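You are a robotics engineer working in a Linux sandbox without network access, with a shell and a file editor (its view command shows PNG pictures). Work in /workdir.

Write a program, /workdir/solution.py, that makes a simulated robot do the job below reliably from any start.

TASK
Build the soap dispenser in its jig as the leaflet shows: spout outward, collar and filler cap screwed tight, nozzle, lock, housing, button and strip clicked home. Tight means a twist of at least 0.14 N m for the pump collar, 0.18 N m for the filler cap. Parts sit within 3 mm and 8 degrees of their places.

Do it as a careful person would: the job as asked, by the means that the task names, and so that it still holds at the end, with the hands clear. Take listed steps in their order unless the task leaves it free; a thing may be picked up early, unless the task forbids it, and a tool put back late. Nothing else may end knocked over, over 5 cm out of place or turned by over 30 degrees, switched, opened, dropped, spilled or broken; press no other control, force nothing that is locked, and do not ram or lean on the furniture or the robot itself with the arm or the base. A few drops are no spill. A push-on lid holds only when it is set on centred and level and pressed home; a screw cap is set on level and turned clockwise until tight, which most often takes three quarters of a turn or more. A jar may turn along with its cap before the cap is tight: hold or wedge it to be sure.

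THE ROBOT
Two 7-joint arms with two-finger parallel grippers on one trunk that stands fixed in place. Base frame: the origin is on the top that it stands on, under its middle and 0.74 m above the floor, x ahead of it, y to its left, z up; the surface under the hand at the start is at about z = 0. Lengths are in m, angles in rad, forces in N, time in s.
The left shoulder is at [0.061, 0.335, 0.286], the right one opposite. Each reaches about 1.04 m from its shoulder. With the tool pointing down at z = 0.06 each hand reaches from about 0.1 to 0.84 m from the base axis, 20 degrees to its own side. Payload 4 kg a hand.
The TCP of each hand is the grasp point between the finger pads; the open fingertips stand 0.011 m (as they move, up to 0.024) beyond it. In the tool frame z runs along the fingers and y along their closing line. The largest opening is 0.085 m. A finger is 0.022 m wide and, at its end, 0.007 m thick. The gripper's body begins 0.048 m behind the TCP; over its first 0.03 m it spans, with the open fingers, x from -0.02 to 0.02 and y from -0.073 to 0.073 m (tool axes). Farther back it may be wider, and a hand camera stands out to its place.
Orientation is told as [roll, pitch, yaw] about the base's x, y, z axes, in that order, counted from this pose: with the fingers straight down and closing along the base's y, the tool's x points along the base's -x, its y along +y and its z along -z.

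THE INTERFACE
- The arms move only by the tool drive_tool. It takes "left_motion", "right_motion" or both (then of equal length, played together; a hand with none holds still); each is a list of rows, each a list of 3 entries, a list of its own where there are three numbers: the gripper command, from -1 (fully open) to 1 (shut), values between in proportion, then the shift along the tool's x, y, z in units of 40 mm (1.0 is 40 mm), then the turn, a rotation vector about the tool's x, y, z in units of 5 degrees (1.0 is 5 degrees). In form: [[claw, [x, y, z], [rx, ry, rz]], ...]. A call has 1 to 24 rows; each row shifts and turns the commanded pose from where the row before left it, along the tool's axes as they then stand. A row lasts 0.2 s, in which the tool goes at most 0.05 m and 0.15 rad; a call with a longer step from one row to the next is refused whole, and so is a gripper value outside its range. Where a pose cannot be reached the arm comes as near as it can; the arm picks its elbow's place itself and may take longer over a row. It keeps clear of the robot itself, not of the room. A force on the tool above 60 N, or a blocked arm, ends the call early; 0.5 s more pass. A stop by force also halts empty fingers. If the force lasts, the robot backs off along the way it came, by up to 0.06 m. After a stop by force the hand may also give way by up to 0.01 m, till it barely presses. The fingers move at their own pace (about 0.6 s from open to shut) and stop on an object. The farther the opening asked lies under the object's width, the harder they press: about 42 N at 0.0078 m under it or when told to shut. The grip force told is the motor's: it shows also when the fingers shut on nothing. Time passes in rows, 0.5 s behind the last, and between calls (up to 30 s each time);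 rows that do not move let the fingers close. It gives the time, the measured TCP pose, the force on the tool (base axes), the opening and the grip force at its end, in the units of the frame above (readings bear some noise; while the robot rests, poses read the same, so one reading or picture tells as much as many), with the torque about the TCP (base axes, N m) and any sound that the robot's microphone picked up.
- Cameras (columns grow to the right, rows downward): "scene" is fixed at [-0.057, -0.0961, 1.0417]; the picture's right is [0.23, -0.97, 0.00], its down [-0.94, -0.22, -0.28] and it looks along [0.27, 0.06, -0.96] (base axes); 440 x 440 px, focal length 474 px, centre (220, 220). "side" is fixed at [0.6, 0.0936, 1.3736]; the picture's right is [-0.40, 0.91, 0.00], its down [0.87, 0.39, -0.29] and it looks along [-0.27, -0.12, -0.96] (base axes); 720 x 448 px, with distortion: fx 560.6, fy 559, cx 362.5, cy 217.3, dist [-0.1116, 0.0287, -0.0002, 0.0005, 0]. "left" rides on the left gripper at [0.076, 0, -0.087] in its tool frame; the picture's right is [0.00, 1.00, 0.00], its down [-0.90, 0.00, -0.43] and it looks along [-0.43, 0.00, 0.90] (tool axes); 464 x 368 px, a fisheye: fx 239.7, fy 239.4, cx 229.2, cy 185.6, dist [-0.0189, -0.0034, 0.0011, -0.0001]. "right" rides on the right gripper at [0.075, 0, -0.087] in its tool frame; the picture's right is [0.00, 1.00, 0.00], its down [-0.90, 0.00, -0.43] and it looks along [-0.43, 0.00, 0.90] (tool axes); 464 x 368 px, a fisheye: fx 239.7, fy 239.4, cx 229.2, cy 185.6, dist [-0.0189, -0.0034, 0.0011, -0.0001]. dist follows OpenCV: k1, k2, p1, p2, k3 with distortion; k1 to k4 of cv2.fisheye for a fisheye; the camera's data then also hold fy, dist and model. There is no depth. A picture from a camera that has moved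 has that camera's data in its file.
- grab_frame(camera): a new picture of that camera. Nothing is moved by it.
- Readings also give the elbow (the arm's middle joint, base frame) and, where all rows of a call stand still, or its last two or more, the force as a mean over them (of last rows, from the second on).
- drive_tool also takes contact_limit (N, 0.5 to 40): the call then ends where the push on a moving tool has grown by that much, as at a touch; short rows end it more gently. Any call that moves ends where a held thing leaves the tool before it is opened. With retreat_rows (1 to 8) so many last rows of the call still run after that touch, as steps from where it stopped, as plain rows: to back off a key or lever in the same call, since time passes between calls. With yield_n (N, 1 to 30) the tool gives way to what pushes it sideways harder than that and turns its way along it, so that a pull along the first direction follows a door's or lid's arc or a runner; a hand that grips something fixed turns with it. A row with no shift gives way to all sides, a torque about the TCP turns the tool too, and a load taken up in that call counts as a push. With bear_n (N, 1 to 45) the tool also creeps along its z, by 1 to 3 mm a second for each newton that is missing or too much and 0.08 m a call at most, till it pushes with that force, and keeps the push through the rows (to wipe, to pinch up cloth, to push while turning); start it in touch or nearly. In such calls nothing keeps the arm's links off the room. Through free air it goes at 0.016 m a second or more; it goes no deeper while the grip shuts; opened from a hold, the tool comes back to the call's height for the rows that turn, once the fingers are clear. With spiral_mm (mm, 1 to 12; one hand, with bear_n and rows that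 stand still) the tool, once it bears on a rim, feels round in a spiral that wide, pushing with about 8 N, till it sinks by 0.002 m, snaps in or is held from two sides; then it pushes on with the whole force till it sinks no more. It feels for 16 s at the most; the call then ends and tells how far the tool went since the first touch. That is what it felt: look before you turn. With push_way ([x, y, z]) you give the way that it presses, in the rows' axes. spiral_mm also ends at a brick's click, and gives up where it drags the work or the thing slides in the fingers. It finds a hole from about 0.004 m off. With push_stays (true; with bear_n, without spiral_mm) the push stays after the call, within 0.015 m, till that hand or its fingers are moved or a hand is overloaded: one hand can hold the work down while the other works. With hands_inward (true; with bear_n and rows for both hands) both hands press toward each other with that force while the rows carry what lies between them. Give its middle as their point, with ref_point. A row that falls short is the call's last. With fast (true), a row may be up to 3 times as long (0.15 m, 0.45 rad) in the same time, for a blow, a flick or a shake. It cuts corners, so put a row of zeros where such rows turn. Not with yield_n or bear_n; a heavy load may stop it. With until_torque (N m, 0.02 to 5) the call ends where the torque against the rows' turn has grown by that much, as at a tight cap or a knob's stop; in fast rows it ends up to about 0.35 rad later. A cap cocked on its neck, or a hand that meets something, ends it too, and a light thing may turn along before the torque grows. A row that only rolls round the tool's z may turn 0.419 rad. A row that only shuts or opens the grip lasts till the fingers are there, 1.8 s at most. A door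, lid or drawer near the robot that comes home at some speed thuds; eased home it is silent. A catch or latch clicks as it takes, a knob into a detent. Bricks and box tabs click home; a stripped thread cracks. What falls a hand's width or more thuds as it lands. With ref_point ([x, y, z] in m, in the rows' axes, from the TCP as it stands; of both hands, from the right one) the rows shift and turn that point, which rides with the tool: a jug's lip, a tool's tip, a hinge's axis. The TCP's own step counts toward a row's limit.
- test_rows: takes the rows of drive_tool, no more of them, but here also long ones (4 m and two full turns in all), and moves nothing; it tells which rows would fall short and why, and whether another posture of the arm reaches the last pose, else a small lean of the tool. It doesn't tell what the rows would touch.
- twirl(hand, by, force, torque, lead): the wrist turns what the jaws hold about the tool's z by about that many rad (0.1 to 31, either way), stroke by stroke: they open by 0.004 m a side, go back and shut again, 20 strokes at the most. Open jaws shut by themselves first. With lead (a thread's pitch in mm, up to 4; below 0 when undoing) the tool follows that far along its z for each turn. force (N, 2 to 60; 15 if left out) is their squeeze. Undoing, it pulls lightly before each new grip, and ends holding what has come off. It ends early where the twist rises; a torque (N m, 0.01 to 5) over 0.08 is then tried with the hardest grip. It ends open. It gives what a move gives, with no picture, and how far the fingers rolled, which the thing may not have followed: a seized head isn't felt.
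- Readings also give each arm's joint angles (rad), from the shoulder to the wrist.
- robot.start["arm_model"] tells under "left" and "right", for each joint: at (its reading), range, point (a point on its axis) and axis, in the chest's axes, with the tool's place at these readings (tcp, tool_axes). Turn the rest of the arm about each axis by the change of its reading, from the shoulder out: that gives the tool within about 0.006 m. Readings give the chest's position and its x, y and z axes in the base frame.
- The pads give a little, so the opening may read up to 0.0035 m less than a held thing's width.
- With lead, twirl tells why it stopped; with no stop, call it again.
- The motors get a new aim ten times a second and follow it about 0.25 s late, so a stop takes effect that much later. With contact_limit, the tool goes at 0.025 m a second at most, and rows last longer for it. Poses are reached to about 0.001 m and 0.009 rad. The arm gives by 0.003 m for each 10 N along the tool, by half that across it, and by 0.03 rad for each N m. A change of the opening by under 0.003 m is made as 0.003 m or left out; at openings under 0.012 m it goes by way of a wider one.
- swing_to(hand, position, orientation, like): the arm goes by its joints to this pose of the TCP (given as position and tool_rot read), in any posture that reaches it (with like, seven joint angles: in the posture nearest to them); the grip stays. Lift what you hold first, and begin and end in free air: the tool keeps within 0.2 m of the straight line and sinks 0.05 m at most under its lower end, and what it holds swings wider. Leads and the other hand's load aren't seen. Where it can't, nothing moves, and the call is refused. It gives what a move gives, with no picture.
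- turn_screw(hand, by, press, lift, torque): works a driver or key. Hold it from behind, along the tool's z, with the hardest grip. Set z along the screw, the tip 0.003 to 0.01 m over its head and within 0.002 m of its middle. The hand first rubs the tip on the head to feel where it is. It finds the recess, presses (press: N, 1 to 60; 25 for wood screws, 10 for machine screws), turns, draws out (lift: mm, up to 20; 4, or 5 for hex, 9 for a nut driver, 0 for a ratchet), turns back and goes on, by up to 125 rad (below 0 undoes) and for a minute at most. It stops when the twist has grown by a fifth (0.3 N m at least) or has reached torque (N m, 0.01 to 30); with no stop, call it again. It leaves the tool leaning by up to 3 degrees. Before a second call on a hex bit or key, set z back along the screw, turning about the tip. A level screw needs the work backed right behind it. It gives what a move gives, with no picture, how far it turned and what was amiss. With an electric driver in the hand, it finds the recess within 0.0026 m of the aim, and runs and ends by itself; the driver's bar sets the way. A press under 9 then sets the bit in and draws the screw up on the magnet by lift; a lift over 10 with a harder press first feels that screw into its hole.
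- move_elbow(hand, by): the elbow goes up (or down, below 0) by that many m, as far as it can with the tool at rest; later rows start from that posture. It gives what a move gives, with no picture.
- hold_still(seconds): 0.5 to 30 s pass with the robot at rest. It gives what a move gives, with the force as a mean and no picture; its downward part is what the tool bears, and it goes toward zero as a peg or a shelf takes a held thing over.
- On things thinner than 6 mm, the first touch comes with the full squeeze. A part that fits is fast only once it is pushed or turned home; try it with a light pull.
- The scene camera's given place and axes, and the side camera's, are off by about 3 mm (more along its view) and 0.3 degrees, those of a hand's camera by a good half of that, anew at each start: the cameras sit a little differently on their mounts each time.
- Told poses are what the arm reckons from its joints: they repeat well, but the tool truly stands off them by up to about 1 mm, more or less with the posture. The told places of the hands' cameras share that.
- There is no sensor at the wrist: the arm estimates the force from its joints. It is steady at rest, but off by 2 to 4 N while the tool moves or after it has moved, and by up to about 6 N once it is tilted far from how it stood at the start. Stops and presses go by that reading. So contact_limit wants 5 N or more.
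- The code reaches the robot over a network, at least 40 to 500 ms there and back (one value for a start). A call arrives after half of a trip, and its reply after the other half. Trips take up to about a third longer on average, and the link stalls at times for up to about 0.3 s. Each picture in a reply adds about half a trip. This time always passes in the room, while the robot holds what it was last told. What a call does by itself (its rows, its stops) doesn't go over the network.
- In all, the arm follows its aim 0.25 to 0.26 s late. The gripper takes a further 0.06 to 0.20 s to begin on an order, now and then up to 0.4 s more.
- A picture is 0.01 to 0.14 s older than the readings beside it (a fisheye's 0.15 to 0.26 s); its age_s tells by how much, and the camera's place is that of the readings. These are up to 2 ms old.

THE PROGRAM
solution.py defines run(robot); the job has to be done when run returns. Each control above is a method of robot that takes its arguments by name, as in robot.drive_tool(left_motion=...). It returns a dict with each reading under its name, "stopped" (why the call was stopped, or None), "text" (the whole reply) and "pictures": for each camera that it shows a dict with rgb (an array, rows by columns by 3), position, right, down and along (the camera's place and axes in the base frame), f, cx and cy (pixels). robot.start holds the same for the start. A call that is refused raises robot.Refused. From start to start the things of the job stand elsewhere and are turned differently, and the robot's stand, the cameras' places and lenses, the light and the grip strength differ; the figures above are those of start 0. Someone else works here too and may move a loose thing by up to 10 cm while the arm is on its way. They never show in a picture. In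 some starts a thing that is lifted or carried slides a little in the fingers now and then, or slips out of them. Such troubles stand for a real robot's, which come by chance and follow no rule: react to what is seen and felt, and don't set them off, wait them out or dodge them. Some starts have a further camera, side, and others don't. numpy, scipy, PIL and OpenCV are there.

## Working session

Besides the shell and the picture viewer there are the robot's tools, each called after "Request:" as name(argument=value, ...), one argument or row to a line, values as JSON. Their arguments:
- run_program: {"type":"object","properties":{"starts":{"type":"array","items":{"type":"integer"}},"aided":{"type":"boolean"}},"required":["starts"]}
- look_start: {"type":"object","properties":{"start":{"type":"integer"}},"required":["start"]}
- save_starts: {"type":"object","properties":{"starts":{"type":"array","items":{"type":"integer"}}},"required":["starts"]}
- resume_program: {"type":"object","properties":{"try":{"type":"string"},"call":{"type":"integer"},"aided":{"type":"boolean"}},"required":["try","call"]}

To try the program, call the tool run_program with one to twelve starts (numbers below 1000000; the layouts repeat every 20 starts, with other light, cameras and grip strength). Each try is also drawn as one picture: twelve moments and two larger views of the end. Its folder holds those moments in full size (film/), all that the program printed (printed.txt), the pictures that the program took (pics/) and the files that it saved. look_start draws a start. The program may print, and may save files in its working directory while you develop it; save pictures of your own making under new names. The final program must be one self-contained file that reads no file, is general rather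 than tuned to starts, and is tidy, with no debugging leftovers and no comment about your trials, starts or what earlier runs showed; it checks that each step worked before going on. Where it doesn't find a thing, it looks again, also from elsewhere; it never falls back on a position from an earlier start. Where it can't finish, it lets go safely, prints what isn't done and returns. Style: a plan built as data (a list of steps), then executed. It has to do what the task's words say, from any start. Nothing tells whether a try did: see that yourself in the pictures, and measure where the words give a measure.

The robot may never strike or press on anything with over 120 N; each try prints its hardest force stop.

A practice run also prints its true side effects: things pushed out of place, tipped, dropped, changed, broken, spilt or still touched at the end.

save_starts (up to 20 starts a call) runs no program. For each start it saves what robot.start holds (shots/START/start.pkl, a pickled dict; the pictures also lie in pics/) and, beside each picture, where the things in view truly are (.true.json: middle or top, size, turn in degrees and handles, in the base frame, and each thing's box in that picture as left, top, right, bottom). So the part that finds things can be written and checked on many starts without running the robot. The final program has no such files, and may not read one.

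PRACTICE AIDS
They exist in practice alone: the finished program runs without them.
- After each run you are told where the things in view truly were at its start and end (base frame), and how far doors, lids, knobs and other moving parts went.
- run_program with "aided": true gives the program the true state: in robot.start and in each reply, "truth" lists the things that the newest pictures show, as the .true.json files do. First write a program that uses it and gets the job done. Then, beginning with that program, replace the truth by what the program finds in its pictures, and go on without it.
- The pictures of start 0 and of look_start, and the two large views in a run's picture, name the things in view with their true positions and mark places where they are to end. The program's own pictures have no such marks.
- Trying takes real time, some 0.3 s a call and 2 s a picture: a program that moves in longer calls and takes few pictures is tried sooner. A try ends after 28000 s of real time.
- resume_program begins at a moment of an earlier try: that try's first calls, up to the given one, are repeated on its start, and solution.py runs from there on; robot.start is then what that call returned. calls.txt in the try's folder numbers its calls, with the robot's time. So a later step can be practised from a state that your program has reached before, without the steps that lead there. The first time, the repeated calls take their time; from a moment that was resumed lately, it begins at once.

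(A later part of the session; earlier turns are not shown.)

```bash
cd /workdir; ls; ls src; wc -l src/*; cat build.sh; cat dev/mall.sh; awk 'length>120 {print FILENAME": "FNR}' src/*.py
```

```text
__pycache__
build.sh
dev
pics
runs
shots
solution.py
src
start0
a_geometry.py
b_arm.py
c_drive.py
d_shapes.py
e_camera.py
f_parts.py
g_bench.py
h_find.py
i_move.py
j_grip.py
k_scout.py
l_work.py
m_plan.py
   118 src/a_geometry.py
   157 src/b_arm.py
   124 src/c_drive.py
   157 src/d_shapes.py
   216 src/e_camera.py
   119 src/f_parts.py
    57 src/g_bench.py
   374 src/h_find.py
   186 src/i_move.py
   204 src/j_grip.py
   240 src/k_scout.py
   259 src/l_work.py
    30 src/m_plan.py
  2241 total
#!/bin/bash
# dev build: with logs;  "final": without
cd /workdir
if [ "$1" = final ]; then cat src/*.py | grep -vE "^\s*(log\(|trace = \[\]|trace\.append)" > solution.py
else cat src/*.py dev/hooks.py $@ > solution.py; fi
python3 -m py_compile solution.py && wc -l solution.py
cd /workdir; (MK=/tmp/mk1 python3 -u dev/mock.py 0 1 2 3 4 5 6 7 8 9 > /tmp/m1.txt 2>&1 &  MK=/tmp/mk2 python3 -u dev/mock.py 10 11 12 13 14 15 16 17 18 19 > /tmp/m2.txt 2>&1; wait); cat /tmp/m1.txt /tmp/m2.txt | grep -v "^Not done" | sed -z 's/ The dispenser is built.\n/ ok/g' | cut -c1-${W:-190}
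src/h_find.py: 72
src/i_move.py: 170
src/l_work.py: 123
src/l_work.py: 184
src/l_work.py: 200
```

```bash
cd /workdir; cat src/a_geometry.py src/b_arm.py src/c_drive.py
```

```text
"""Builds the soap dispenser in its jig, in the order of the leaflet."""
from dataclasses import dataclass, field
from functools import cached_property, lru_cache
from itertools import islice, product

import cv2
import numpy as np
from scipy.optimize import linear_sum_assignment
from scipy.spatial import ConvexHull
from scipy.spatial.transform import Rotation

MM = 0.001
DEG = np.pi / 180
UP = np.array([0.0, 0.0, 1.0])
DOWN_FRAME = np.diag([-1.0, 1.0, -1.0])


class Trouble(Exception):
    """A step did not work out."""


def first(option):
    return option[0]


# ---------------------------------------------------------------- geometry

def rot_x(a):
    c, s = np.cos(a), np.sin(a)
    return np.array([[1.0, 0, 0], [0, c, -s], [0, s, c]])


def rot_y(a):
    c, s = np.cos(a), np.sin(a)
    return np.array([[c, 0, s], [0, 1.0, 0], [-s, 0, c]])


def rot_z(a):
    c, s = np.cos(a), np.sin(a)
    return np.array([[c, -s, 0], [s, c, 0], [0, 0, 1.0]])


def rot_about(vector):
    return cv2.Rodrigues(np.asarray(vector, float))[0]


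def turn_vector(matrix):
    return Rotation.from_matrix(matrix).as_rotvec()


def wrap(angle, period=2 * np.pi):
    return (angle + period / 2) % period - period / 2


def length(v):
    return np.linalg.norm(v, axis=-1)


def unit(v):
    return v / (length(v)[..., None] + 1e-12)


class Pose:
    """A rigid frame; poses compose with @, and calling one maps points out of it."""

    def __init__(self, p=(0, 0, 0), R=None):
        self.p = np.array(p, float)
        self.R = np.eye(3) if R is None else np.array(R, float)

    def __matmul__(self, other):
        return Pose(self(other.p), self.R @ other.R)

    def __call__(self, points):
        return np.asarray(points, float) @ self.R.T + self.p

    def inv(self):
        return Pose(-self.p @ self.R, self.R.T)

    def moved(self, shift):
        return Pose(self.p + shift, self.R)

    def raised(self, height):
        return self.moved(UP * height)

    def changed(self, values):
        """Shifted along its own axes by the first three values, and turned about them by the last three."""
        return self @ Pose(values[:3], rot_about(values[3:]))

    def at_least(self, height):
        return self.raised(max(0.0, height - self.p[2]))

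    def towards(self, other, share):
        turn = rot_about(turn_vector(self.R.T @ other.R) * share)
        return Pose(self.p + (other.p - self.p) * share, self.R @ turn)

    def steps_to(self, other, count):
        return [self.towards(other, share) for share in np.linspace(0, 1, count + 1)[1:]]

    def angle_to(self, other):
        return np.arccos(np.clip((np.sum(self.R * other.R) - 1) / 2, -1, 1))

    @property
    def yaw(self):
        return np.arctan2(-self.R[0, 1], self.R[1, 1])

    @property
    def tilt(self):
        return np.arccos(np.clip(self.R[2, 2], -1, 1))


def play(x=0, y=0, z=0, roll=0, pitch=0, yaw=0):
    """Values for Pose.changed, from mm and degrees."""
    return np.array([x * MM, y * MM, z * MM, roll * DEG, pitch * DEG, yaw * DEG])


def pointing_down(yaw, lean=0.0):
    """Tool axes for fingers that point down, leant about their closing line."""
    return rot_z(yaw) @ rot_y(lean) @ DOWN_FRAME
# ---------------------------------------------------------------- the arms and the room

SIDES = {"left": 1.0, "right": -1.0}
SHOULDER = np.array([0.06, 0.33, 0.2857])
UPPER_ARM, FOREARM, HAND = 0.4209, 0.3145, 0.3095
JOINT_LOW = np.array([-2.85, -2.0, -1.0, 0.29, -1.5, -0.5, -2.85])
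JOINT_HIGH = np.array([2.85, 2.0, 1.0, 2.49, 1.5, 1.94, 2.85])
WRIST_BEND = 0.3
FULL_OPENING = 0.085
TURN_STEP = 0.14


def other_hand(hand):
    return "left" if hand == "right" else "right"


def forward(hand, q):
    """The tool's pose and the places of shoulder, elbow and wrist. The arms are mirror images."""
    mirror = np.diag([1, SIDES[hand], 1])
    upper = rot_z(-q[0]) @ rot_y(q[1])
    fore = upper @ rot_z(q[2]) @ rot_y(q[3])
    elbow = SHOULDER + upper[:, 2] * UPPER_ARM
    wrist = elbow + fore[:, 2] * FOREARM
    tool = fore @ rot_z(q[4]) @ rot_y(q[5]) @ rot_z(q[6] + np.pi)
    return (Pose(mirror @ (wrist + tool[:, 2] * HAND), mirror @ tool @ mirror),
            np.array([SHOULDER, elbow, wrist]) @ mirror)


def inverse(hand, pose):
    """Joint angles for a pose, with the elbow straight over the line from shoulder to wrist."""
    mirror = np.diag([1, SIDES[hand], 1])
    tool = mirror @ pose.R @ mirror
    reach = mirror @ pose.p - tool[:, 2] * HAND - SHOULDER
    q1 = -np.arctan2(reach[1], reach[0])
    q4 = np.arccos(np.clip((reach @ reach - UPPER_ARM ** 2 - FOREARM ** 2) / (2 * UPPER_ARM * FOREARM), -1, 1))
    q2 = np.arctan2(length(reach[:2]), reach[2]) - np.arctan2(FOREARM * np.sin(q4), UPPER_ARM + FOREARM * np.cos(q4))
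    wrist = (rot_z(-q1) @ rot_y(q2 + q4)).T @ tool
    q5 = wrap(np.arctan2(wrist[1, 2], wrist[0, 2]), np.pi)
    q6 = np.arctan2(wrist[:2, 2] @ [np.cos(q5), np.sin(q5)], wrist[2, 2])
    roll = (rot_z(q5) @ rot_y(q6)).T @ wrist
    return np.array([q1, q2, 0.0, q4, q5, q6, wrap(np.arctan2(roll[1, 0], roll[0, 0]) - np.pi)])


def tip_depth(opening):
    """How far the fingertips stand beyond the TCP."""
    return 0.011 + 0.05715 * (np.sqrt(1 - (opening / 0.1143 - 0.103) ** 2) - 0.767)


def lattice(x, y, z, gap):
    axes = [np.linspace(a, b, max(2, int(np.ceil((b - a) / gap)) + 1)) for a, b in (x, y, z)]
    return np.stack(np.meshgrid(*axes), -1).reshape(-1, 3)


@lru_cache(maxsize=64)
def hand_shape(opening):
    """Points on the fingers, and on the rest of the hand, in the tool frame."""
    y, tip = opening / 2, tip_depth(opening)
    finger = np.vstack([lattice((-0.011, 0.011), (y, y + 0.007), (tip - 0.038, tip), 0.0056),
                        lattice((-0.007, 0.007), (y + 0.012, y + 0.013), (tip - 0.038, tip - 0.007), 0.008)])
    link = np.vstack([lattice((-0.018, 0.018), (y, y + 0.031), (tip - 0.056, tip - 0.044), 0.016),
                      lattice((-0.02, 0.02), (0.0, 0.072), (-0.095, -0.062), 0.02)])
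    body = np.vstack([link, link * [1, -1, 1],
                      lattice((-0.056, 0.04), (-0.036, 0.036), (-0.16, -0.085), 0.026),
                      lattice((0.06, 0.09), (-0.02, 0.02), (-0.115, -0.086), 0.02),
                      lattice((0.09, 0.1), (-0.02, 0.02), (-0.115, -0.1), 0.02),
                      lattice((0.04, 0.088), (-0.046, 0.046), (-0.2, -0.157), 0.031),
                      lattice((-0.04, 0.04), (-0.04, 0.04), (-0.34, -0.19), 0.04)])
    return np.vstack([finger, finger * [1, -1, 1]]), body


def limb_points(hand, q):
    """Points along the arm, also as it stands when the elbow swivels aside to ease a wrist that is bent sideways."""
    shoulder, elbow, wrist = forward(hand, q)[1]
    swivel = SIDES[hand] * np.sign(q[4] * q[5]) * np.clip(1.6 * (abs(q[4]) - 0.45), 0, 0.9)
    elbows = elbow, shoulder + rot_about(unit(wrist - shoulder) * swivel) @ (elbow - shoulder)
    return np.vstack([limb for bend in elbows
                      for limb in (np.linspace(shoulder, bend, 7)[3:], np.linspace(bend, wrist, 7))])


@dataclass
class Block:
    """An obstacle: a box whose upright edges may be rounded."""
    pose: Pose
    half: tuple
    radius: float = 0.0


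def upright_block(x, y, z, radius=0.0):
    low, high = np.array([x, y, z], float).T
    return Block(Pose((low + high) / 2), (high - low) / 2, radius)


def arm_blocks(hand, q):
    tool, joints = forward(hand, q)
    blocks = [Block(tool @ Pose((0.02, 0, -0.16)), (0.082, 0.075, 0.185))]
    for a, b in zip(joints, joints[1:]):
        z = unit(b - a)
        x = unit(np.cross(z, [0.1, 1, 0]))
        blocks.append(Block(Pose((a + b) / 2, np.stack([x, np.cross(z, x), z], 1)),
                            (0.06, 0.06, length(b - a) / 2 + 0.05), 0.06))
    return blocks


class Room:
    """Distances to a set of blocks; those over FAR are not told apart."""
    FAR = 0.12

    def __init__(self, blocks):
        self.centres = np.array([b.pose.p for b in blocks])
        self.axes = np.array([b.pose.R for b in blocks])
        self.radii = np.array([b.radius for b in blocks])
        self.cores = np.array([b.half for b in blocks]) - self.radii[:, None] * [1, 1, 0]

    def distances(self, points, among):
        q = np.abs((points[None] - self.centres[among, None]) @ self.axes[among]) - self.cores[among, None]
        side = (np.hypot(np.maximum(q[..., 0], 0), np.maximum(q[..., 1], 0))
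                + np.minimum(np.maximum(q[..., 0], q[..., 1]), 0) - self.radii[among, None])
        return np.hypot(np.maximum(side, 0), np.maximum(q[..., 2], 0)) + np.minimum(np.maximum(side, q[..., 2]), 0)

    def gap(self, points):
        middle = points.mean(0)
        rough, radius = self.distances(middle[None], slice(None))[:, 0], length(points - middle).max() + MM
        return self.distances(points, rough < min(rough.min() + radius, self.FAR) + radius).min(initial=self.FAR)

    def hand_gaps(self, tool, opening):
        """The gaps of the fingers and of the rest of the hand."""
        return [self.gap(tool(points)) for points in hand_shape(round(opening, 3))]

    def way_out(self, tool, opening):
        """The shift for each metre that a hand rises from a pose: straight up or, under an overhang, backward."""
        def gap(way):
            return min(self.hand_gaps(tool.moved(way * rise), opening)[1] for rise in (0.025, 0.05, 0.075))

        if gap(UP) > min(0.016, self.hand_gaps(tool, opening)[1] - MM):
            return UP
        return max((UP, tool.R[:, 2] / min(tool.R[2, 2], -0.4)), key=gap)

    def posture(self, hand, poses, joints=7):
        """The joint angles for poses that follow each other, if so many joints stay in range and the limbs clear."""
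        qs = np.array([inverse(hand, pose) for pose in poses])
        fits = (qs > JOINT_LOW) & (qs < JOINT_HIGH) & (abs(np.diff(qs, axis=0, prepend=qs[:1])) < 1.2)
        if fits[:, :joints].all() and all(self.gap(limb_points(hand, q)) > 0.075 for q in qs):
            return list(qs)
        return None


def joint_path(hand, start, goal, q_start, q_goal, step):
    """Poses from start to goal as an even turn of all joints gives them, but at an even climb."""
    def pose_at(share):
        tool = forward(hand, q_start + share * (q_goal - q_start))[0]
        tool.p[2] = start.p[2] + share * (goal.p[2] - start.p[2])
        return tool

    poses = [pose_at(share) for share in np.linspace(0, 1, 9)]
    pace = max(max(length(b.p - a.p) / step, a.angle_to(b) / TURN_STEP)
               for a, b in zip(poses, poses[1:]))
    return [pose_at(share) for share in np.linspace(0, 1, int(8.4 * pace) + 2)[1:-1]] + [goal]


# ---------------------------------------------------------------- driving

STILL = [0.0, 0.0, 0.0]


class Slipped(Trouble):
    """The part has left the fingers."""


class OutOfReach(Trouble):
    """The arm could not follow its rows, or found no way for a swing."""


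class Arm:
    """One arm: keeps its commanded pose and turns poses into rows."""

    def __init__(self, rig, hand):
        self.rig, self.hand = rig, hand
        self.claw = -1.0
        self.aim = self.pose
        self.mount = Pose()
        self.load = None
        self.clicked = False

    def reading(self, name):
        return self.rig.readings[f"{self.hand}_{name}"]

    @property
    def pose(self):
        turn = Rotation.from_euler("xyz", self.reading("tool_rot")).as_matrix()
        return Pose(self.reading("position"), turn @ DOWN_FRAME)

    @property
    def joints(self):
        return np.array(self.reading("joint angles"))

    @property
    def width(self):
        return self.reading("width")

    @property
    def force(self):
        return np.array(self.reading("wrist_force"))

    @property
    def holds(self):
        return self.reading("gripper_force") > 0.5 and self.width > 0.003

    def grips(self, width):
        return self.holds and abs(self.width - width) < max(0.0028, 0.085 * width)

    def rows(self, path, step, turn_step=TURN_STEP):
        rows = []
        for start, goal in zip([self.aim] + path, path):
            turn = turn_vector(start.R.T @ goal.R)
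            n = max(1, int(np.ceil(max(length(goal.p - start.p) / step, length(turn) / turn_step))))
            shift = (goal.p - start.p) / n
            rows += [[self.claw, ((start.R @ rot_about(turn * i / n)).T @ shift / 0.04).tolist(),
                      (turn / n / (5 * DEG)).tolist()] for i in range(n)]
        return rows

    def drive(self, rows, goal, **options):
        for done in range(0, len(rows), 24):
            reply = self.rig.call("drive_tool", **{f"{self.hand}_motion": rows[done:done + 24]}, **options)
            self.clicked |= "snap" in reply["text"]
            self.check(reply)
            if "out of reach" in reply["text"]:
                self.aim = self.pose
                raise OutOfReach(f"the {self.hand} arm fell short")
        self.aim = goal

    def check(self, reply):
        if reply["stopped"]:
            self.aim = self.pose
            if "left the tool" in reply["stopped"]:
                raise Slipped("it slipped in the fingers")
            raise Trouble(f"the {self.hand} arm was stopped: {reply['stopped']}")

    def go(self, *path, step=0.04, **options):
        """Goes straight from pose to pose, by so much a row."""
        rows = [row for row in self.rows(list(path), step, 1.06 * TURN_STEP) if np.abs(row[1:]).max() > 1e-6]
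        self.drive(rows, path[-1], **options)

    def in_reach(self, path):
        waypoints = path[::-1 - len(path) // 20][::-1]
        reply = self.rig.call("test_rows", **{f"{self.hand}_motion": self.rows(waypoints, 9.0, 9.0)})
        return "every row is in reach" in reply["text"]

    def swing(self, goal, joints):
        angles = Rotation.from_matrix(goal.R @ DOWN_FRAME).as_euler("xyz")
        self.check(self.rig.call("swing_to", hand=self.hand, position=goal.p.tolist(),
                                 orientation=angles.tolist(), like=joints.tolist()))
        self.aim = goal

    def jaws(self, opening):
        self.claw = float(np.clip(1 - 2 * opening / FULL_OPENING, -1, 1))
        self.drive([[self.claw, STILL, STILL]], self.aim)

    def rest(self):
        self.rig.call("hold_still", seconds=0.5)

    def look(self):
        self.rest()
        picture = self.rig.call("grab_frame", camera=self.hand)["pictures"][self.hand]
        return View(picture, self.pose, self.width, self.mount)


class Rig:
    """The robot with its newest readings."""

    def __init__(self, robot):
        self.robot = robot
        self.readings = dict(robot.start)
        self.arms = {hand: Arm(self, hand) for hand in SIDES}

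    def call(self, control, **arguments):
        try:
            reply = getattr(self.robot, control)(**arguments)
        except self.robot.Refused as refusal:
            raise OutOfReach(f"{control} was refused: {refusal}") from None
        self.readings.update(reply)
        return reply
```

```bash
cd /workdir; cat src/l_work.py src/m_plan.py
```

```text
# ---------------------------------------------------------------- fitting the parts

CLICK_FORCE = 30.0
TWIST = 0.33
NUDGES = np.array([(0, 0, 0), (0, 1, 0), (0, -1, 0), (1, 0, 0), (-1, 0, 0),
                   (1, 1.5, 0), (-1, -1.5, 0), (1, -1.5, 0), (-1, 1.5, 0), (0, 2.8, 0), (0, -2.8, 0)]) * MM
ATTEMPTS = 12


class Step:
    """One part and how it is fastened; lengths in mm.

    at: its underside's place on the plate; meets: the height above that at which it can first touch;
    free: the height down to which it goes without force; host: the part that takes it;
    feel: the push, in N, that shows that it is held up; spread: how far the jaws open to let it go;
    lead: its thread's pitch.
    """

    def __init__(self, part, how, at, meets, free, host=None, feel=11.0, spread=12, lead=0.0):
        self.part, self.how, self.host, self.feel, self.lead = part, how, host, feel, lead
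        self.seat = Pose(np.array(at) * MM)
        self.meets, self.free, self.spread = meets * MM, free * MM, spread * MM


class Worker:
    """Carries out the steps."""

    def __init__(self, robot):
        self.rig, self.bench = Rig(robot), Bench()
        self.mover = Mover(self.rig, self.bench)
        self.scout, self.planner = Scout(self.mover), Planner(self.mover)
        self.regrips = []

    def persist(self, what, action, *arguments):
        """Tries an action till it works; each new attempt begins with free hands."""
        for attempt in range(ATTEMPTS):
            try:
                if attempt:
                    self.free_hands()
                action(*arguments)
                return True
            except Trouble as trouble:
                print(f"{what}: {trouble}")
                log('TROUBLE', what, trouble)
        return False

    def free_hands(self):
        """Lifts the hands clear, and sets down what they hold."""
        for arm in self.rig.arms.values():
            arm.rest()
            arm.aim = arm.pose
            if arm.load and not arm.holds:
                self.abandon(arm, 0.0)
            self.mover.rise(arm, 0.13 - arm.aim.p[2])
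            if arm.load:
                self.set_aside(arm)

    def set_aside(self, arm):
        """Sets a load down on a roomy spot or, if there is none, gently on whatever lies below it."""
        for lean in (righting(arm.load, 0.0) or 0.0, *LEANS):
            hold = setting_down(arm.load, lean)[0]
            goal = hold and self.planner.landing(Traveller.of(arm), hold)[1]
            if goal:
                self.put(arm, goal)
                return
        self.lower(arm, arm.aim, -arm.aim.p[2], 3.5)
        self.abandon(arm, 0.08)

    def abandon(self, arm, rise):
        """Opens the hand and notes where its load is to be looked for."""
        self.bench.drop(arm.load.part, (arm.pose @ arm.load.pose)(arm.load.part.shape.middle))
        self.let_go(arm, arm.load.width + 0.012, rise)

    def withdraw(self):
        self.free_hands()
        for hand in SIDES:
            self.mover.park(hand)

    def fit(self, step):
        """Brings a part into its seat and fastens it, and then looks whether it is there."""
        if step.part not in self.bench.seated:
            arm = self.fetch(step)
            if arm:
                home = self.insert(arm, step, self.line_up(arm, step))
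                getattr(self, step.how)(arm, step, home)
            self.bench.seated[step.part] = step.seat
        self.scout.confirm(step)
        self.planner.tried.clear()

    def fetch(self, step):
        """The arm that holds a part ready for its seat, after standing it up or freeing it if need be.

        None if the part has fallen into its seat and needs no fastening.
        """
        bench, scout, planner = self.bench, self.scout, self.planner
        for _ in range(8):
            scout.find(step.part)
            if step.how == "leave" and bench.lies_in(step):
                del bench.loose[step.part]
                return None
            seat = bench.plate @ step.seat
            rough = planner.choose(step.part, seat, SIDES)
            if rough is None:
                scout.review(scout.nearer_arm(bench.loose[step.part].p), step.part)
                raise Trouble("the fingers cannot get at it")
            arm = self.mover.take(rough.hand)
            if not scout.inspect(arm, rough.load.part, rough.tool.yaw) or step.part not in bench.loose:
                continue
            grip = planner.choose(step.part, seat, [arm.hand])
            if grip is None or grip.load.part is not rough.load.part or bench.lies_in(step) and step.how == "leave":
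                planner.tried.append((arm.hand, rough.tool))
                continue
            self.pick(self.mover.take(arm.hand), grip)
            if grip.landing is None:
                return arm
            self.put(arm, grip.landing)
        raise Trouble("it could not be made ready")

    def pick(self, arm, grip):
        bench, part, width = self.bench, grip.load.part, grip.load.width
        log('pick', part.name, arm.hand, 'moving' if grip.landing else '', grip.tool.p, grip.tool.yaw / DEG, 180 - grip.tool.tilt / DEG, grip.opening, width)
        self.planner.tried.append((arm.hand, grip.tool))
        arm.jaws(grip.opening)
        clear = max(0.04, HEADROOM + 0.004 - lowest(grip.tool, width)[0])
        self.mover.travel(arm, self.mover.over(arm, grip.tool, clear))
        arm.go(grip.tool, step=0.005, contact_limit=10)
        arm.jaws(max(0.0, width - (min(part.squeeze, 0.0034) if grip.landing else part.squeeze)))
        log('   width', arm.width, width, arm.reading('gripper_force'), (arm.pose.p - grip.tool.p) / MM)
        load, support = Load(part, grip.load.pose.moved(arm.pose.inv()(grip.tool.p) * [1, 0, 1]), width), 1.0
        if arm.grips(width) and grip.landing is None:
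            view = arm.look()
            load, support = in_hand(view, spun(view, bench, load), play(y=1.5), play(0.3, 0.5, 0.7))
            log('   held', (load.pose.p - grip.load.pose.p) / MM, 'sup', support, error(part, arm.pose @ load.pose))
        if not arm.grips(width) or support < 0.15:
            if arm.holds and not arm.grips(width) and part.mirrors:
                self.scout.refuted[part] = bench.loose[part].R[:, 2]
            self.let_go(arm, grip.opening, clear)
            raise Trouble("the fingers did not close on it as expected")
        del bench.loose[part]
        self.scout.refuted.pop(part, None)
        arm.load, arm.clicked = load, False
        self.mover.rise(arm, 0.02)

    def put(self, arm, goal):
        """Lowers a load till the mat bears it, and lets go."""
        part, pose = arm.load.part, goal @ arm.load.pose
        self.planner.tried.append((arm.hand, goal))
        self.mover.travel(arm, goal.raised(LANDING_HEIGHT))
        self.lower(arm, goal, -0.008, 3.5)
        self.ease(arm)
        self.bench.loose[part] = part.dropped(pose)
        self.let_go(arm, arm.width + 0.014, goal.p[2] + APPROACH - arm.aim.p[2])

    @staticmethod
    def ease(arm):
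        """Takes the push off."""
        arm.go(Pose(arm.pose.p - UP * MM, arm.pose.R).at_least(arm.aim.p[2]), step=0.004)

    def let_go(self, arm, opening, rise):
        arm.load = None
        arm.jaws(opening)
        self.mover.rise(arm, rise)

    def line_up(self, arm, step):
        """Brings the part just over its seat, and gives the tool's pose at which it is home."""
        def seat_in(view):
            return self.scout.seat(view, step, [(step.part.shape, view.tool @ arm.load.pose)])

        view = self.scout.beside_jig(arm, self.bench.plate @ step.seat @ arm.load.pose.inv())
        seen, support = in_hand(view, spun(view, self.bench, arm.load), play(y=4), play(0.8, 0.5, 0.4))
        log('   beside', support, (seen.pose.p - arm.load.pose.p) / MM, error(step.part, arm.pose @ arm.load.pose))
        if support > 0.27 and length((seen.pose.p - arm.load.pose.p)[::2]) < 0.0015:
            arm.load.pose = arm.load.pose.towards(seen.pose, 0.6)
        elif self.regrips.count(step) < 2:
            self.regrips.append(step)
            raise Trouble("it seems to have shifted in the fingers")
        seat = seat_in(view)
        self.mover.travel(arm, (seat @ arm.load.pose.inv()).raised(step.meets + 0.006))
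        view = arm.look()
        arm.load = spun(view, self.bench, arm.load)
        again = seat_in(view)
        log('   again', (again.p - seat.p) / MM, 'pose', (arm.pose.p - arm.aim.p) / MM, error(step.part, arm.pose @ arm.load.pose))
        return seat.towards(again, 0.6) @ arm.load.pose.inv()

    @staticmethod
    def lower(arm, home, depth, most, stride=0.002, steady=False):
        """Lowers the aim step by step to a depth, till the push grows too much or a catch clicks; gives the height.

        A push bends the arm aside; if steady, the aim makes up for that.
        """
        idle, height = arm.force[2], arm.aim.p[2] - home.p[2]
        trace = []
        while height > depth + 1e-4 and arm.force[2] - idle < most and not arm.clicked:
            height = max(depth, height - stride)
            shift = np.clip((arm.aim.p - arm.pose.p) * [1, 1, 0], -0.004, 0.004)
            tilt = np.clip(turn_vector(arm.aim.R @ arm.pose.R.T) * [1, 1, 0], -0.04, 0.04)
            arm.go(Pose(home.p + steady * shift + UP * height, rot_about(steady * tilt) @ home.R), step=0.001)
            trace.append('%.0f:%.1f[%.1f,%.1f](%.0f,%.0f,%.0f)' % (height / MM, *((arm.pose.p - home.p)[[2, 0, 1]] / MM), *arm.force))
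            if steady and arm.pose.p[2] < home.p[2] - 0.002:
                break
        log('     ', ' '.join(trace), 'CLICK' * arm.clicked)
        return arm.pose.p[2] - home.p[2]

    def insert(self, arm, step, home):
        """Lowers the part into its seat; where it stands on a rim, it is tried a little to the side."""
        for nudge in NUDGES:
            aim = home.moved(nudge)
            arm.go(aim.raised(arm.aim.p[2] - aim.p[2]), step=0.001)
            height = self.lower(arm, aim, step.free - 0.003, step.feel, 0.002 + 0.001 * (step.feel > 8))
            if arm.clicked or height < min(step.free + 0.0025, step.meets - 0.0015):
                return aim
            arm.go(aim.raised(height + 0.003), step=0.004)
        raise Trouble("it does not go into its seat")

    def leave(self, arm, step, home):
        self.ease(arm)
        self.let_go(arm, step.part.width + step.spread, 0.04)

    def press(self, arm, home):
        """Pushes straight down from where the hand is till a catch clicks."""
        self.lower(arm, Pose([*arm.pose.p[:2], home.p[2]], home.R), -0.022, CLICK_FORCE, steady=True)

    def click(self, arm, step, home):
        """Pushes the part home in the grip or, if it slides in the grip, with the fingertips."""
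        self.press(arm, home)
        self.bench.drop(step.part, home.p)
        self.leave(arm, step, home)
        if not arm.clicked:
            opening = max(0.0, step.part.width - 0.028)
            top = Pose([*home.p[:2], step.seat.p[2] + step.part.shape.high[2] + tip_depth(opening)], home.R)
            arm.go(top.raised(step.meets + 0.01), step=0.01)
            arm.jaws(opening)
            self.press(arm, top)
            arm.go(top.raised(0.03), step=0.005)
        if not arm.clicked:
            raise Trouble("it does not click home")

    def twirl(self, arm, **how):
        reply = self.rig.call("twirl", hand=arm.hand, force=20, **how)
        arm.aim = arm.pose
        log('   twirl', reply.get('fingers rolled'), reply['stopped'], arm.pose.p, arm.width, arm.joints)
        return abs(reply["fingers rolled"]), "twist" in (reply["stopped"] or "")

    def screw(self, arm, step, home):
        """Turns the part till it is tight; one that jams early is cocked, and is undone again."""
        load, arm.load, thread = arm.load, None, 2 * np.pi * step.free / MM / step.lead
        self.bench.drop(step.part, home.p)
        turned, tight = 0.0, False
        while not tight and turned < 2.5 * thread:
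            more, tight = self.twirl(arm, by=24, torque=TWIST, lead=step.lead)
            turned += max(more, 1.0)
        if tight and turned < 0.6 * thread:
            self.twirl(arm, by=-turned - np.pi, lead=-step.lead)
            tight = False
        self.let_go(arm, load.width + step.spread, 0.04)
        if not tight:
            raise Trouble("it does not screw down tight")


# ---------------------------------------------------------------- the job

PLAN = [
    Step(SEAL, "leave", (0, 9.6, 14), meets=8, free=7, spread=3.1),
    Step(LOCK, "click", (0, -113.4, 14), meets=12.6, free=7),
    Step(NOZZLE, "click", (0, 112.8, 14), meets=9, free=5),
    Step(BODY, "leave", (0, 70.3, 14), meets=12.2, free=0),
    Step(VALVE, "leave", (0, 70.3, 19), meets=35, free=25, host=BODY),
    Step(SPRING, "leave", (0, 70.3, 22), meets=32, free=22, host=BODY, feel=6),
    Step(PISTON, "leave", (0, 70.3, 43), meets=11, free=0, host=BODY),
    Step(COLLAR, "screw", (0, 70.3, 43), meets=28, free=6, host=PISTON, lead=2.0),
    Step(HOUSING, "click", (0, 70.3, 14), meets=25, free=2),
    Step(BUTTON, "click", (0, 70.3, 72.5), meets=11, free=1, host=PISTON),
    Step(TANK, "leave", (0, -32.4, 24), meets=13.4, free=0, feel=5),
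    Step(STRIP, "click", (0, -9.8, 64), meets=4.3, free=1, host=TANK),
    Step(SIEVE, "leave", (0, -73.9, 66.3), meets=13, free=0, host=TANK),
    Step(CAP, "screw", (0, -73.9, 72.5), meets=15, free=5.5, host=TANK, lead=2.5),
]


def run(robot):
    worker = Worker(robot)
    todo = list(PLAN)
    if worker.persist("arms", worker.mover.draw_in) and worker.persist("jig", worker.scout.get_bearings):
        while todo and worker.persist(todo[0].part.name, worker.fit, todo[0]):
            todo.pop(0)
    worker.persist("hands", worker.withdraw)
    print("Not done: " + ", ".join(step.part.name for step in todo) if todo else "The dispenser is built.")
```

```bash
cd /workdir; cat src/i_move.py src/j_grip.py
```

```text
# ---------------------------------------------------------------- getting about

PARK = {hand: Pose((0.48, 0.41 * side, 0.43), pointing_down(side * np.pi / 2)) for hand, side in SIDES.items()}
HUB = {hand: Pose((0.27, 0.12 * side, 0.33), pointing_down(side * np.pi / 2)) for hand, side in SIDES.items()}
LEVELS = (0.06, 0.07, 0.085, 0.1, 0.115, 0.13, 0.15, 0.17, 0.2, 0.25, 0.31, 0.4)
HEADROOM, CARRY_HEIGHT = 0.06, 0.03
TRAVEL_GAP, BODY_GAP = 0.014, 0.008
SWING_SAG = 0.04


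@dataclass
class Load:
    """A held part with its pose in the tool frame and the width that the pads span."""
    part: Part
    pose: Pose
    width: float

    @property
    def points(self):
        shape = self.part.shape
        return self.pose(np.vstack([shape.points, lattice(*zip(shape.low, shape.high), 0.02)]))


@dataclass
class Route:
    """The poses up, across and down, and the joint angles at the end of the way across."""
    up: list
    across: list
    down: list
    joints: np.ndarray


def straightened(pose, share):
    """The pose with the fingers straight down, moved that share of the way to under the wrist."""
    return Pose(pose.p - share * HAND * pose.R[:, 2] * [1, 1, 0], pointing_down(pose.yaw))


@dataclass
class Traveller:
    """A hand as it sets out: where it is, how far it is open and what it holds."""
    hand: str
    pose: Pose
    joints: np.ndarray
    opening: float
    load: Load = None

    @classmethod
    def of(cls, arm):
        return cls(arm.hand, arm.aim, arm.joints, arm.width, arm.load)

    @cached_property
    def outline(self):
        return np.vstack(hand_shape(round(self.opening, 3)) + ((self.load.points,) if self.load else ()))

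    def fits(self, room, pose, margin=TRAVEL_GAP):
        """An empty hand passes over any loose part; a part is carried low, as far as the way is known to be clear."""
        points = pose(self.outline)
        return points[:, 2].min() > (CARRY_HEIGHT if self.load else HEADROOM) and room.gap(points) > margin

    def climbs(self, room, pose, straight):
        """For each level, the poses by which the hand rises to it as far as it can and, if asked, gets straight.

        Where there is no room to get straight, it does so lower down.
        """
        way, high, lower = room.way_out(pose, self.opening), pose, None
        for level in LEVELS:
            higher = pose.moved(way * max(0.0, level - pose.p[2]))
            if room.posture(self.hand, [higher], joints=6) and room.hand_gaps(higher, self.opening)[1] > BODY_GAP:
                high = higher
            if not straight or pose.tilt > 170 * DEG:
                yield [high]
                continue
            tops = (straightened(high, share).at_least(level) for share in (0, 0.35, 0.7, 1))
            turns = [[high] + high.steps_to(top, 4) for top in tops]
            turns += [lower + [lower[-1].at_least(level)]] if lower else []
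            turn = next((turn for turn in turns if room.posture(self.hand, turn[1:])
                         and all(self.fits(room, between, BODY_GAP) for between in turn[1:])), None)
            lower = turn or lower
            yield turn

    def route(self, room, goal, swung):
        """The lowest clear route to a goal. A swing sags, and is made with the fingers straight down."""
        sag = SWING_SAG * swung
        for up, down in zip(self.climbs(room, self.pose, swung), self.climbs(room, goal, swung)):
            posture = up and down and room.posture(self.hand, down[::-1] + [goal])
            if not posture:
                continue
            start, end = up[-1], down[-1]
            joints = self.joints if len(up) == 1 else inverse(self.hand, start)
            if swung and min(inverse(self.hand, start)[5], posture[0][5]) < WRIST_BEND:
                continue
            across = joint_path(self.hand, start, end, joints, posture[0], 0.03 if self.load else 0.045)
            aloft = min(room.gap(pose.at_least(0.25)(self.outline)) for pose in (start, end))
            margin = np.clip(aloft - 0.002, 0.6 * BODY_GAP, TRAVEL_GAP)
            limbs = (limb_points(self.hand, q) for q in np.linspace(joints, posture[0], 7)[2:])
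            if (all(self.fits(room, pose.raised(-sag), margin) for pose in [start] + across)
                    and all(room.gap(points) > 0.06 for points in limbs)):
                return Route(up, across, down[-2::-1] + [goal], posture[0])
        return None


class Mover:
    """Takes the hands from place to place; while one works, the other is parked."""

    def __init__(self, rig, bench):
        self.rig, self.bench = rig, bench

    def room(self, hand, but=None):
        other = other_hand(hand)
        return Room(self.bench.blocks(but) + arm_blocks(other, inverse(other, PARK[other])))

    def draw_in(self):
        """Brings both arms from any start to their parking places."""
        for hand, arm in self.rig.arms.items():
            shoulder = SHOULDER * [1, SIDES[hand], 0]
            high = arm.aim.at_least(0.38)
            arm.go(high, Pose(shoulder + 0.32 * unit(high.p * [1, 1, 0] - shoulder) + UP * high.p[2], high.R))
        for hand, arm in self.rig.arms.items():
            arm.swing(PARK[hand], inverse(hand, PARK[hand]))

    def parked(self, hand):
        return length(self.rig.arms[hand].aim.p - PARK[hand].p) < 0.02

    def park(self, hand):
        if not self.parked(hand):
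            self.travel(self.rig.arms[hand], PARK[hand])

    def take(self, hand):
        """The arm that is to work next."""
        self.park(other_hand(hand))
        return self.rig.arms[hand]

    def over(self, arm, pose, rise):
        """The pose that lies so much higher on the hand's way out."""
        return pose.moved(rise * self.room(arm.hand).way_out(pose, arm.width))

    def rise(self, arm, height):
        arm.go(self.over(arm, arm.aim, max(0.0, height)), step=0.01)

    def admits(self, arm, pose):
        room = self.room(arm.hand)
        return room.posture(arm.hand, [pose]) and Traveller.of(arm).fits(room, pose, TRAVEL_GAP + 0.002)

    def reach(self, arm, goal):
        """Goes to a pose, if need be by way of the middle; false if there is no clear way."""
        return self.proceed(arm, goal) or (self.proceed(arm, HUB[arm.hand]) and self.proceed(arm, goal))

    def travel(self, arm, goal):
        if not self.reach(arm, goal):
            raise Trouble(f"there is no clear way for the {arm.hand} hand")

    @staticmethod
    def suits_rows(arm, route):
        """Rows that turn the tool far let the elbow drift out, so such ways are gone by the joints."""
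        change = abs(route.joints - arm.joints)
        gentle = arm.load and arm.aim.angle_to(route.down[-1]) < 0.8 and change[2] < 0.4 and change.max() < 1.8
        return (change.max() < 0.7 or gentle) and arm.in_reach(route.up + route.across + route.down)

    def proceed(self, arm, goal):
        """Up, across and down; false if there is no such way, or if the arm cannot follow it."""
        room, traveller = self.room(arm.hand), Traveller.of(arm)
        route = traveller.route(room, goal, swung=False)
        swung = not (route and self.suits_rows(arm, route))
        if swung:
            route = traveller.route(room, goal, swung=True)
        if route is None:
            return False
        log('travel', arm.hand, 'swing' if swung else 'rows', len(route.up), len(route.across), len(route.down), 'z', route.up[-1].p[2], route.across[-1].p[2], goal.p, goal.yaw / DEG, 180 - goal.tilt / DEG, arm.joints, route.joints)
        try:
            arm.go(*route.up, step=0.025)
        except OutOfReach as reason:
            log('   NO WAY UP', reason)
            if not (swung and arm.aim.tilt > 170 * DEG and traveller.fits(room, arm.aim.raised(-SWING_SAG))):
                return False
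        try:
            if swung:
                arm.swing(route.across[-1], route.joints)
            else:
                arm.go(*route.across, step=0.049)
            arm.go(*route.down, step=0.025)
        except OutOfReach as reason:
            log('   NO WAY', reason)
            return False
        return True


# ---------------------------------------------------------------- choosing grips

LEANS = np.array([0, 10, -10, 20, -20, 35, -35, 45, -45, 55, -55]) * DEG
PAD_PLACES = [(0.0, 0.005), (0.0067, 0.0043), (-0.0067, 0.0043)]
FINGER_GAP, TABLE_GAP = 0.0008, 0.001
APPROACH, LANDING_HEIGHT, MOST_DROP = 0.07, 0.016, 0.0065
EASY, NO_PROGRESS = 6.5, 8.0
UPRIGHT, MOST_LEAN = 4 * DEG, 58 * DEG
SPOTS = lattice((0.17, 0.57), (-0.3, 0.32), (0, 0), 0.02)[::2]


@dataclass
class Grip:
    """How a hand takes a part. If the part is only to be moved, landing is the tool's pose for setting it down."""
    hand: str
    tool: Pose
    load: Load
    opening: float
    landing: Pose = None


def lowest(tool, width):
    """The heights of the fingers and of the rest of the hand."""
    return [tool(points)[:, 2].min() for points in hand_shape(round(width, 3))]


def righting(load, tilt):
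    """The tool's lean that stands a load up, or lays one that is upside down on its side; None if there is none."""
    up = load.pose.R[:, 2]
    lean = np.arctan2(up[0], -up[2])
    if tilt > 125 * DEG:
        lean -= np.copysign(np.pi / 2, lean)
    return lean if abs(up[1]) < 0.25 and abs(lean) < MOST_LEAN + load.part.rights else None


def setting_down(load, lean):
    """The tool's pose, at a lean, when its load or a finger rests on the origin, and how far the load then drops.

    The pose is None if that is too far, or if the hand is too near the mat.
    """
    rest, shape = Pose(R=pointing_down(0, lean)) @ load.pose, load.part.shape
    hold = Pose(-np.r_[rest(shape.middle)[:2], rest(shape.points)[:, 2].min()], pointing_down(0, lean))
    fingers, body = lowest(hold, load.width)
    drop = max(0.0, 0.5 * TABLE_GAP - fingers)
    return hold.raised(drop) if drop < MOST_DROP and body + drop > BODY_GAP else None, drop


def closing_along(line):
    """Tool axes that close along a line, or level if it is nearly so, with the fingers as far down as they go."""
    y = unit(line * [1, 1, abs(line[2]) > 0.25])
    z = unit(y * y[2] - UP)
    return np.stack([np.cross(y, z), y, z], 1)


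def pinches(part, pose):
    """The ways to pinch a part as it rests, as cost, tool pose, load and pose for setting down."""
    itself = Room(part.shape.blocks(pose))
    for rank, (middle, axis, width) in enumerate(part.pinches):
        for turn in part.turns if part.ways else part.turns[:1 if axis == 2 else 12]:
            line = (pose @ turn).R[:, axis]
            slope = abs(line[2])
            if slope > (0.7 if part.ways or axis == 2 else 0.14):
                continue
            for side, lean, (x, inset) in product((1, -1), LEANS, PAD_PLACES):
                axes = closing_along(side * line) @ rot_y(lean)
                tool = Pose((pose @ turn)(middle) - axes @ [x, 0, tip_depth(width) - inset], axes)
                fingers, body = lowest(tool, width)
                short = max(0.0, TABLE_GAP - fingers)
                tool = tool.raised(short)
                if short > 0.003 or body < BODY_GAP or min(itself.hand_gaps(tool, width + 0.008)) < 0.0012:
                    continue
                cost = (0.7 * rank + abs(lean) + 40 * abs(x) + 2 * slope
                        + np.interp(short, (0, 0.0015, 0.003), (0, 0.45, 1.8)))
                load = Load(part, tool.inv() @ pose, width)
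                ends, stand = [(NO_PROGRESS, lean)], righting(load, pose.tilt)
                if stand is not None and pose.tilt > UPRIGHT:
                    end = np.clip(stand, -MOST_LEAN, MOST_LEAN)
                    ends.append((3.5 * ((stand - end) / part.rights) ** 2, end))
                for more, end in ends:
                    hold, drop = setting_down(load, end)
                    if hold:
                        yield cost + more + 250 * drop, tool, load, hold


class Planner:
    """Finds grips that keep clear of the other things, and that differ from those tried in vain."""

    def __init__(self, mover):
        self.mover, self.bench = mover, mover.bench
        self.tried = []

    def choose(self, part, seat, hands):
        """A grip that takes a part to its seat; failing that, one that stands it up or makes room, or None."""
        def helps(rest):
            changed = length(rest.p - pose.p) > 0.04 or rest.angle_to(pose) > 0.3
            return changed and (self.direct(part, rest, seat, SIDES) or any(self.takes(part, rest, SIDES, easy=True)))

        pose = self.bench.loose[part]
        grip = (self.direct(part, pose, seat, hands) or self.shifting(part, hands, helps, easy=True)
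                or self.shifting(part, hands, helps))
        for neighbour in self.neighbours(part):
            grip = grip or self.shifting(neighbour, hands)
        return grip

    def neighbours(self, part):
        points = self.bench.loose[part](part.shape.points)
        gaps = {other: Room(other.shape.blocks(pose)).gap(points)
                for other, pose in self.bench.loose.items() if other is not part}
        return sorted((other for other in gaps if gaps[other] < 0.06), key=gaps.get)

    def access(self, hand, room, tool, width):
        """The cost, the opening and the joint angles with which a hand comes down round a part; None if it cannot."""
        if not room.posture(hand, [tool]):
            return None
        closed, found = room.hand_gaps(tool, width), []
        for spread in (0.016, 0.008):
            opening = min(width + spread, FULL_OPENING)
            fingers, body = np.minimum(closed, room.hand_gaps(tool, opening))
            if fingers > FINGER_GAP and body > BODY_GAP:
                found.append((np.interp(fingers, (0, 0.003, 0.008), (12, 2.5, 0)) + np.interp(body, (0, 0.02), (2, 0))
                              + 150 * (0.016 - spread), opening))
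        high = found and tool.moved(APPROACH * room.way_out(tool, width))
        posture = high and room.posture(hand, [high, tool])
        if not posture or room.hand_gaps(high, width)[1] < TRAVEL_GAP + 0.004:
            return None
        cost, opening = min(found)
        cost += 3 * sum(side == hand and length(tool.p - pose.p) < 0.03 and tool.angle_to(pose) < 0.3
                        for side, pose in self.tried)
        cost += 4 * max(0, WRIST_BEND - posture[1][5])
        return cost + 0.3 * self.mover.parked(hand) + 4 * max(0, -SIDES[hand] * tool.p[1]), opening, posture[1]

    def direct(self, part, pose, seat, hands):
        """The grip from straight above by which an upright part goes to its seat, or None."""
        if pose.tilt > UPRIGHT:
            return None
        found = []
        for hand, side in product(hands, (1,) if part.spins else (1, -1)):
            room = self.mover.room(hand, but=part)
            hold = Pose(UP * (part.tip + tip_depth(part.width)), pointing_down(side * np.pi / 2))
            posture = room.posture(hand, [(seat @ hold).raised(APPROACH), seat @ hold])
            for turn in part.turns if posture else ():
                access = self.access(hand, room, pose @ turn @ hold, part.width)
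                if access and access[0] < NO_PROGRESS:
                    cost, opening, joints = access
                    cost += (0.3 * abs(joints - posture[1]).max() + 0.3 * abs(posture[1][6])
                             + 0.5 * abs(wrap((pose @ turn).yaw - seat.yaw)))
                    found.append((cost, Grip(hand, pose @ turn @ hold, Load(part, hold.inv(), part.width), opening)))
        return min(found, key=first)[1] if found else None

    def takes(self, part, pose, hands, easy=False):
        """The pinches that a hand can get at, as cost, grip, pose for setting down and joint angles.

        Easy ones are those that right the part, and do so nearly as well as any can.
        """
        rooms = {hand: self.mover.room(hand, but=part) for hand in hands}
        ways = list(pinches(part, pose))
        most = min([EASY] + [cost + 3 for cost, *_ in ways]) if easy else np.inf
        for cost, tool, load, hold in ways:
            for hand in hands if cost < most else ():
                access = self.access(hand, rooms[hand], tool, load.width)
                if access and cost + access[0] < most:
                    yield cost + access[0], Grip(hand, tool, load, access[1]), hold, access[2]

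    def shifting(self, part, hands, helps=None, easy=False):
        """A grip that takes a part to a roomy spot, and sets it down upright if it can."""
        kinds, found = {}, [(np.inf, None)]
        for take in sorted(self.takes(part, self.bench.loose[part], hands, easy), key=first):
            grip, hold = take[1:3]
            kinds.setdefault((grip.hand, *np.round(4 * grip.tool.R).flat, round(4 * hold.R[2, 0])), take)
        for cost, grip, hold, joints in list(kinds.values())[:24]:
            if cost + 1.5 < min(found, key=first)[0]:
                traveller = Traveller(grip.hand, grip.tool, joints, grip.load.width, grip.load)
                more, grip.landing = self.landing(traveller, hold, helps)
                found.append((cost + more, grip))
        return min(found, key=first)[1]

    def spots(self, room, near, radius):
        """Places on the mat with that much room round them, the nearest first."""
        found = []
        for spot in sorted(SPOTS + [0, self.bench.board.p[1], 0], key=lambda spot: length(spot - near)):
            if (all(length(spot - other) > 0.035 for other in found) and room.gap(spot[None]) > radius
                    and all(length(spot[:2] - SHOULDER[:2] * [1, side]) > 0.29 for side in (1, -1))):
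                found.append(spot)
        return found

    def landing(self, traveller, hold, helps=None):
        """The cost and the tool's pose for setting a load down on a roomy spot, in a way that helps if asked."""
        hand, load, here = traveller.hand, traveller.load, traveller.pose.p
        room, found, failed = self.mover.room(hand, but=load.part), [], []
        for spot in self.spots(room, here, 0.028 + length((hold(load.points))[:, :2]).max()):
            for yaw in range(0, 360, 15 if hold.tilt < 130 * DEG else 30) if len(found) < 80 else ():
                goal = Pose(spot, rot_z(yaw * DEG)) @ hold
                if access := self.access(hand, room, goal, load.width):
                    turn = abs(access[2] - traveller.joints).max()
                    found.append((access[0] + turn + 3 * length(spot - here), yaw, goal))
        for cost, yaw, goal in sorted(found, key=first):
            if failed.count(yaw) < 2:
                if ((helps is None or helps(load.part.dropped(goal @ load.pose)))
                        and traveller.route(room, goal.raised(LANDING_HEIGHT), swung=True)):
                    return cost, goal
                failed.append(yaw)
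        return np.inf, None
```

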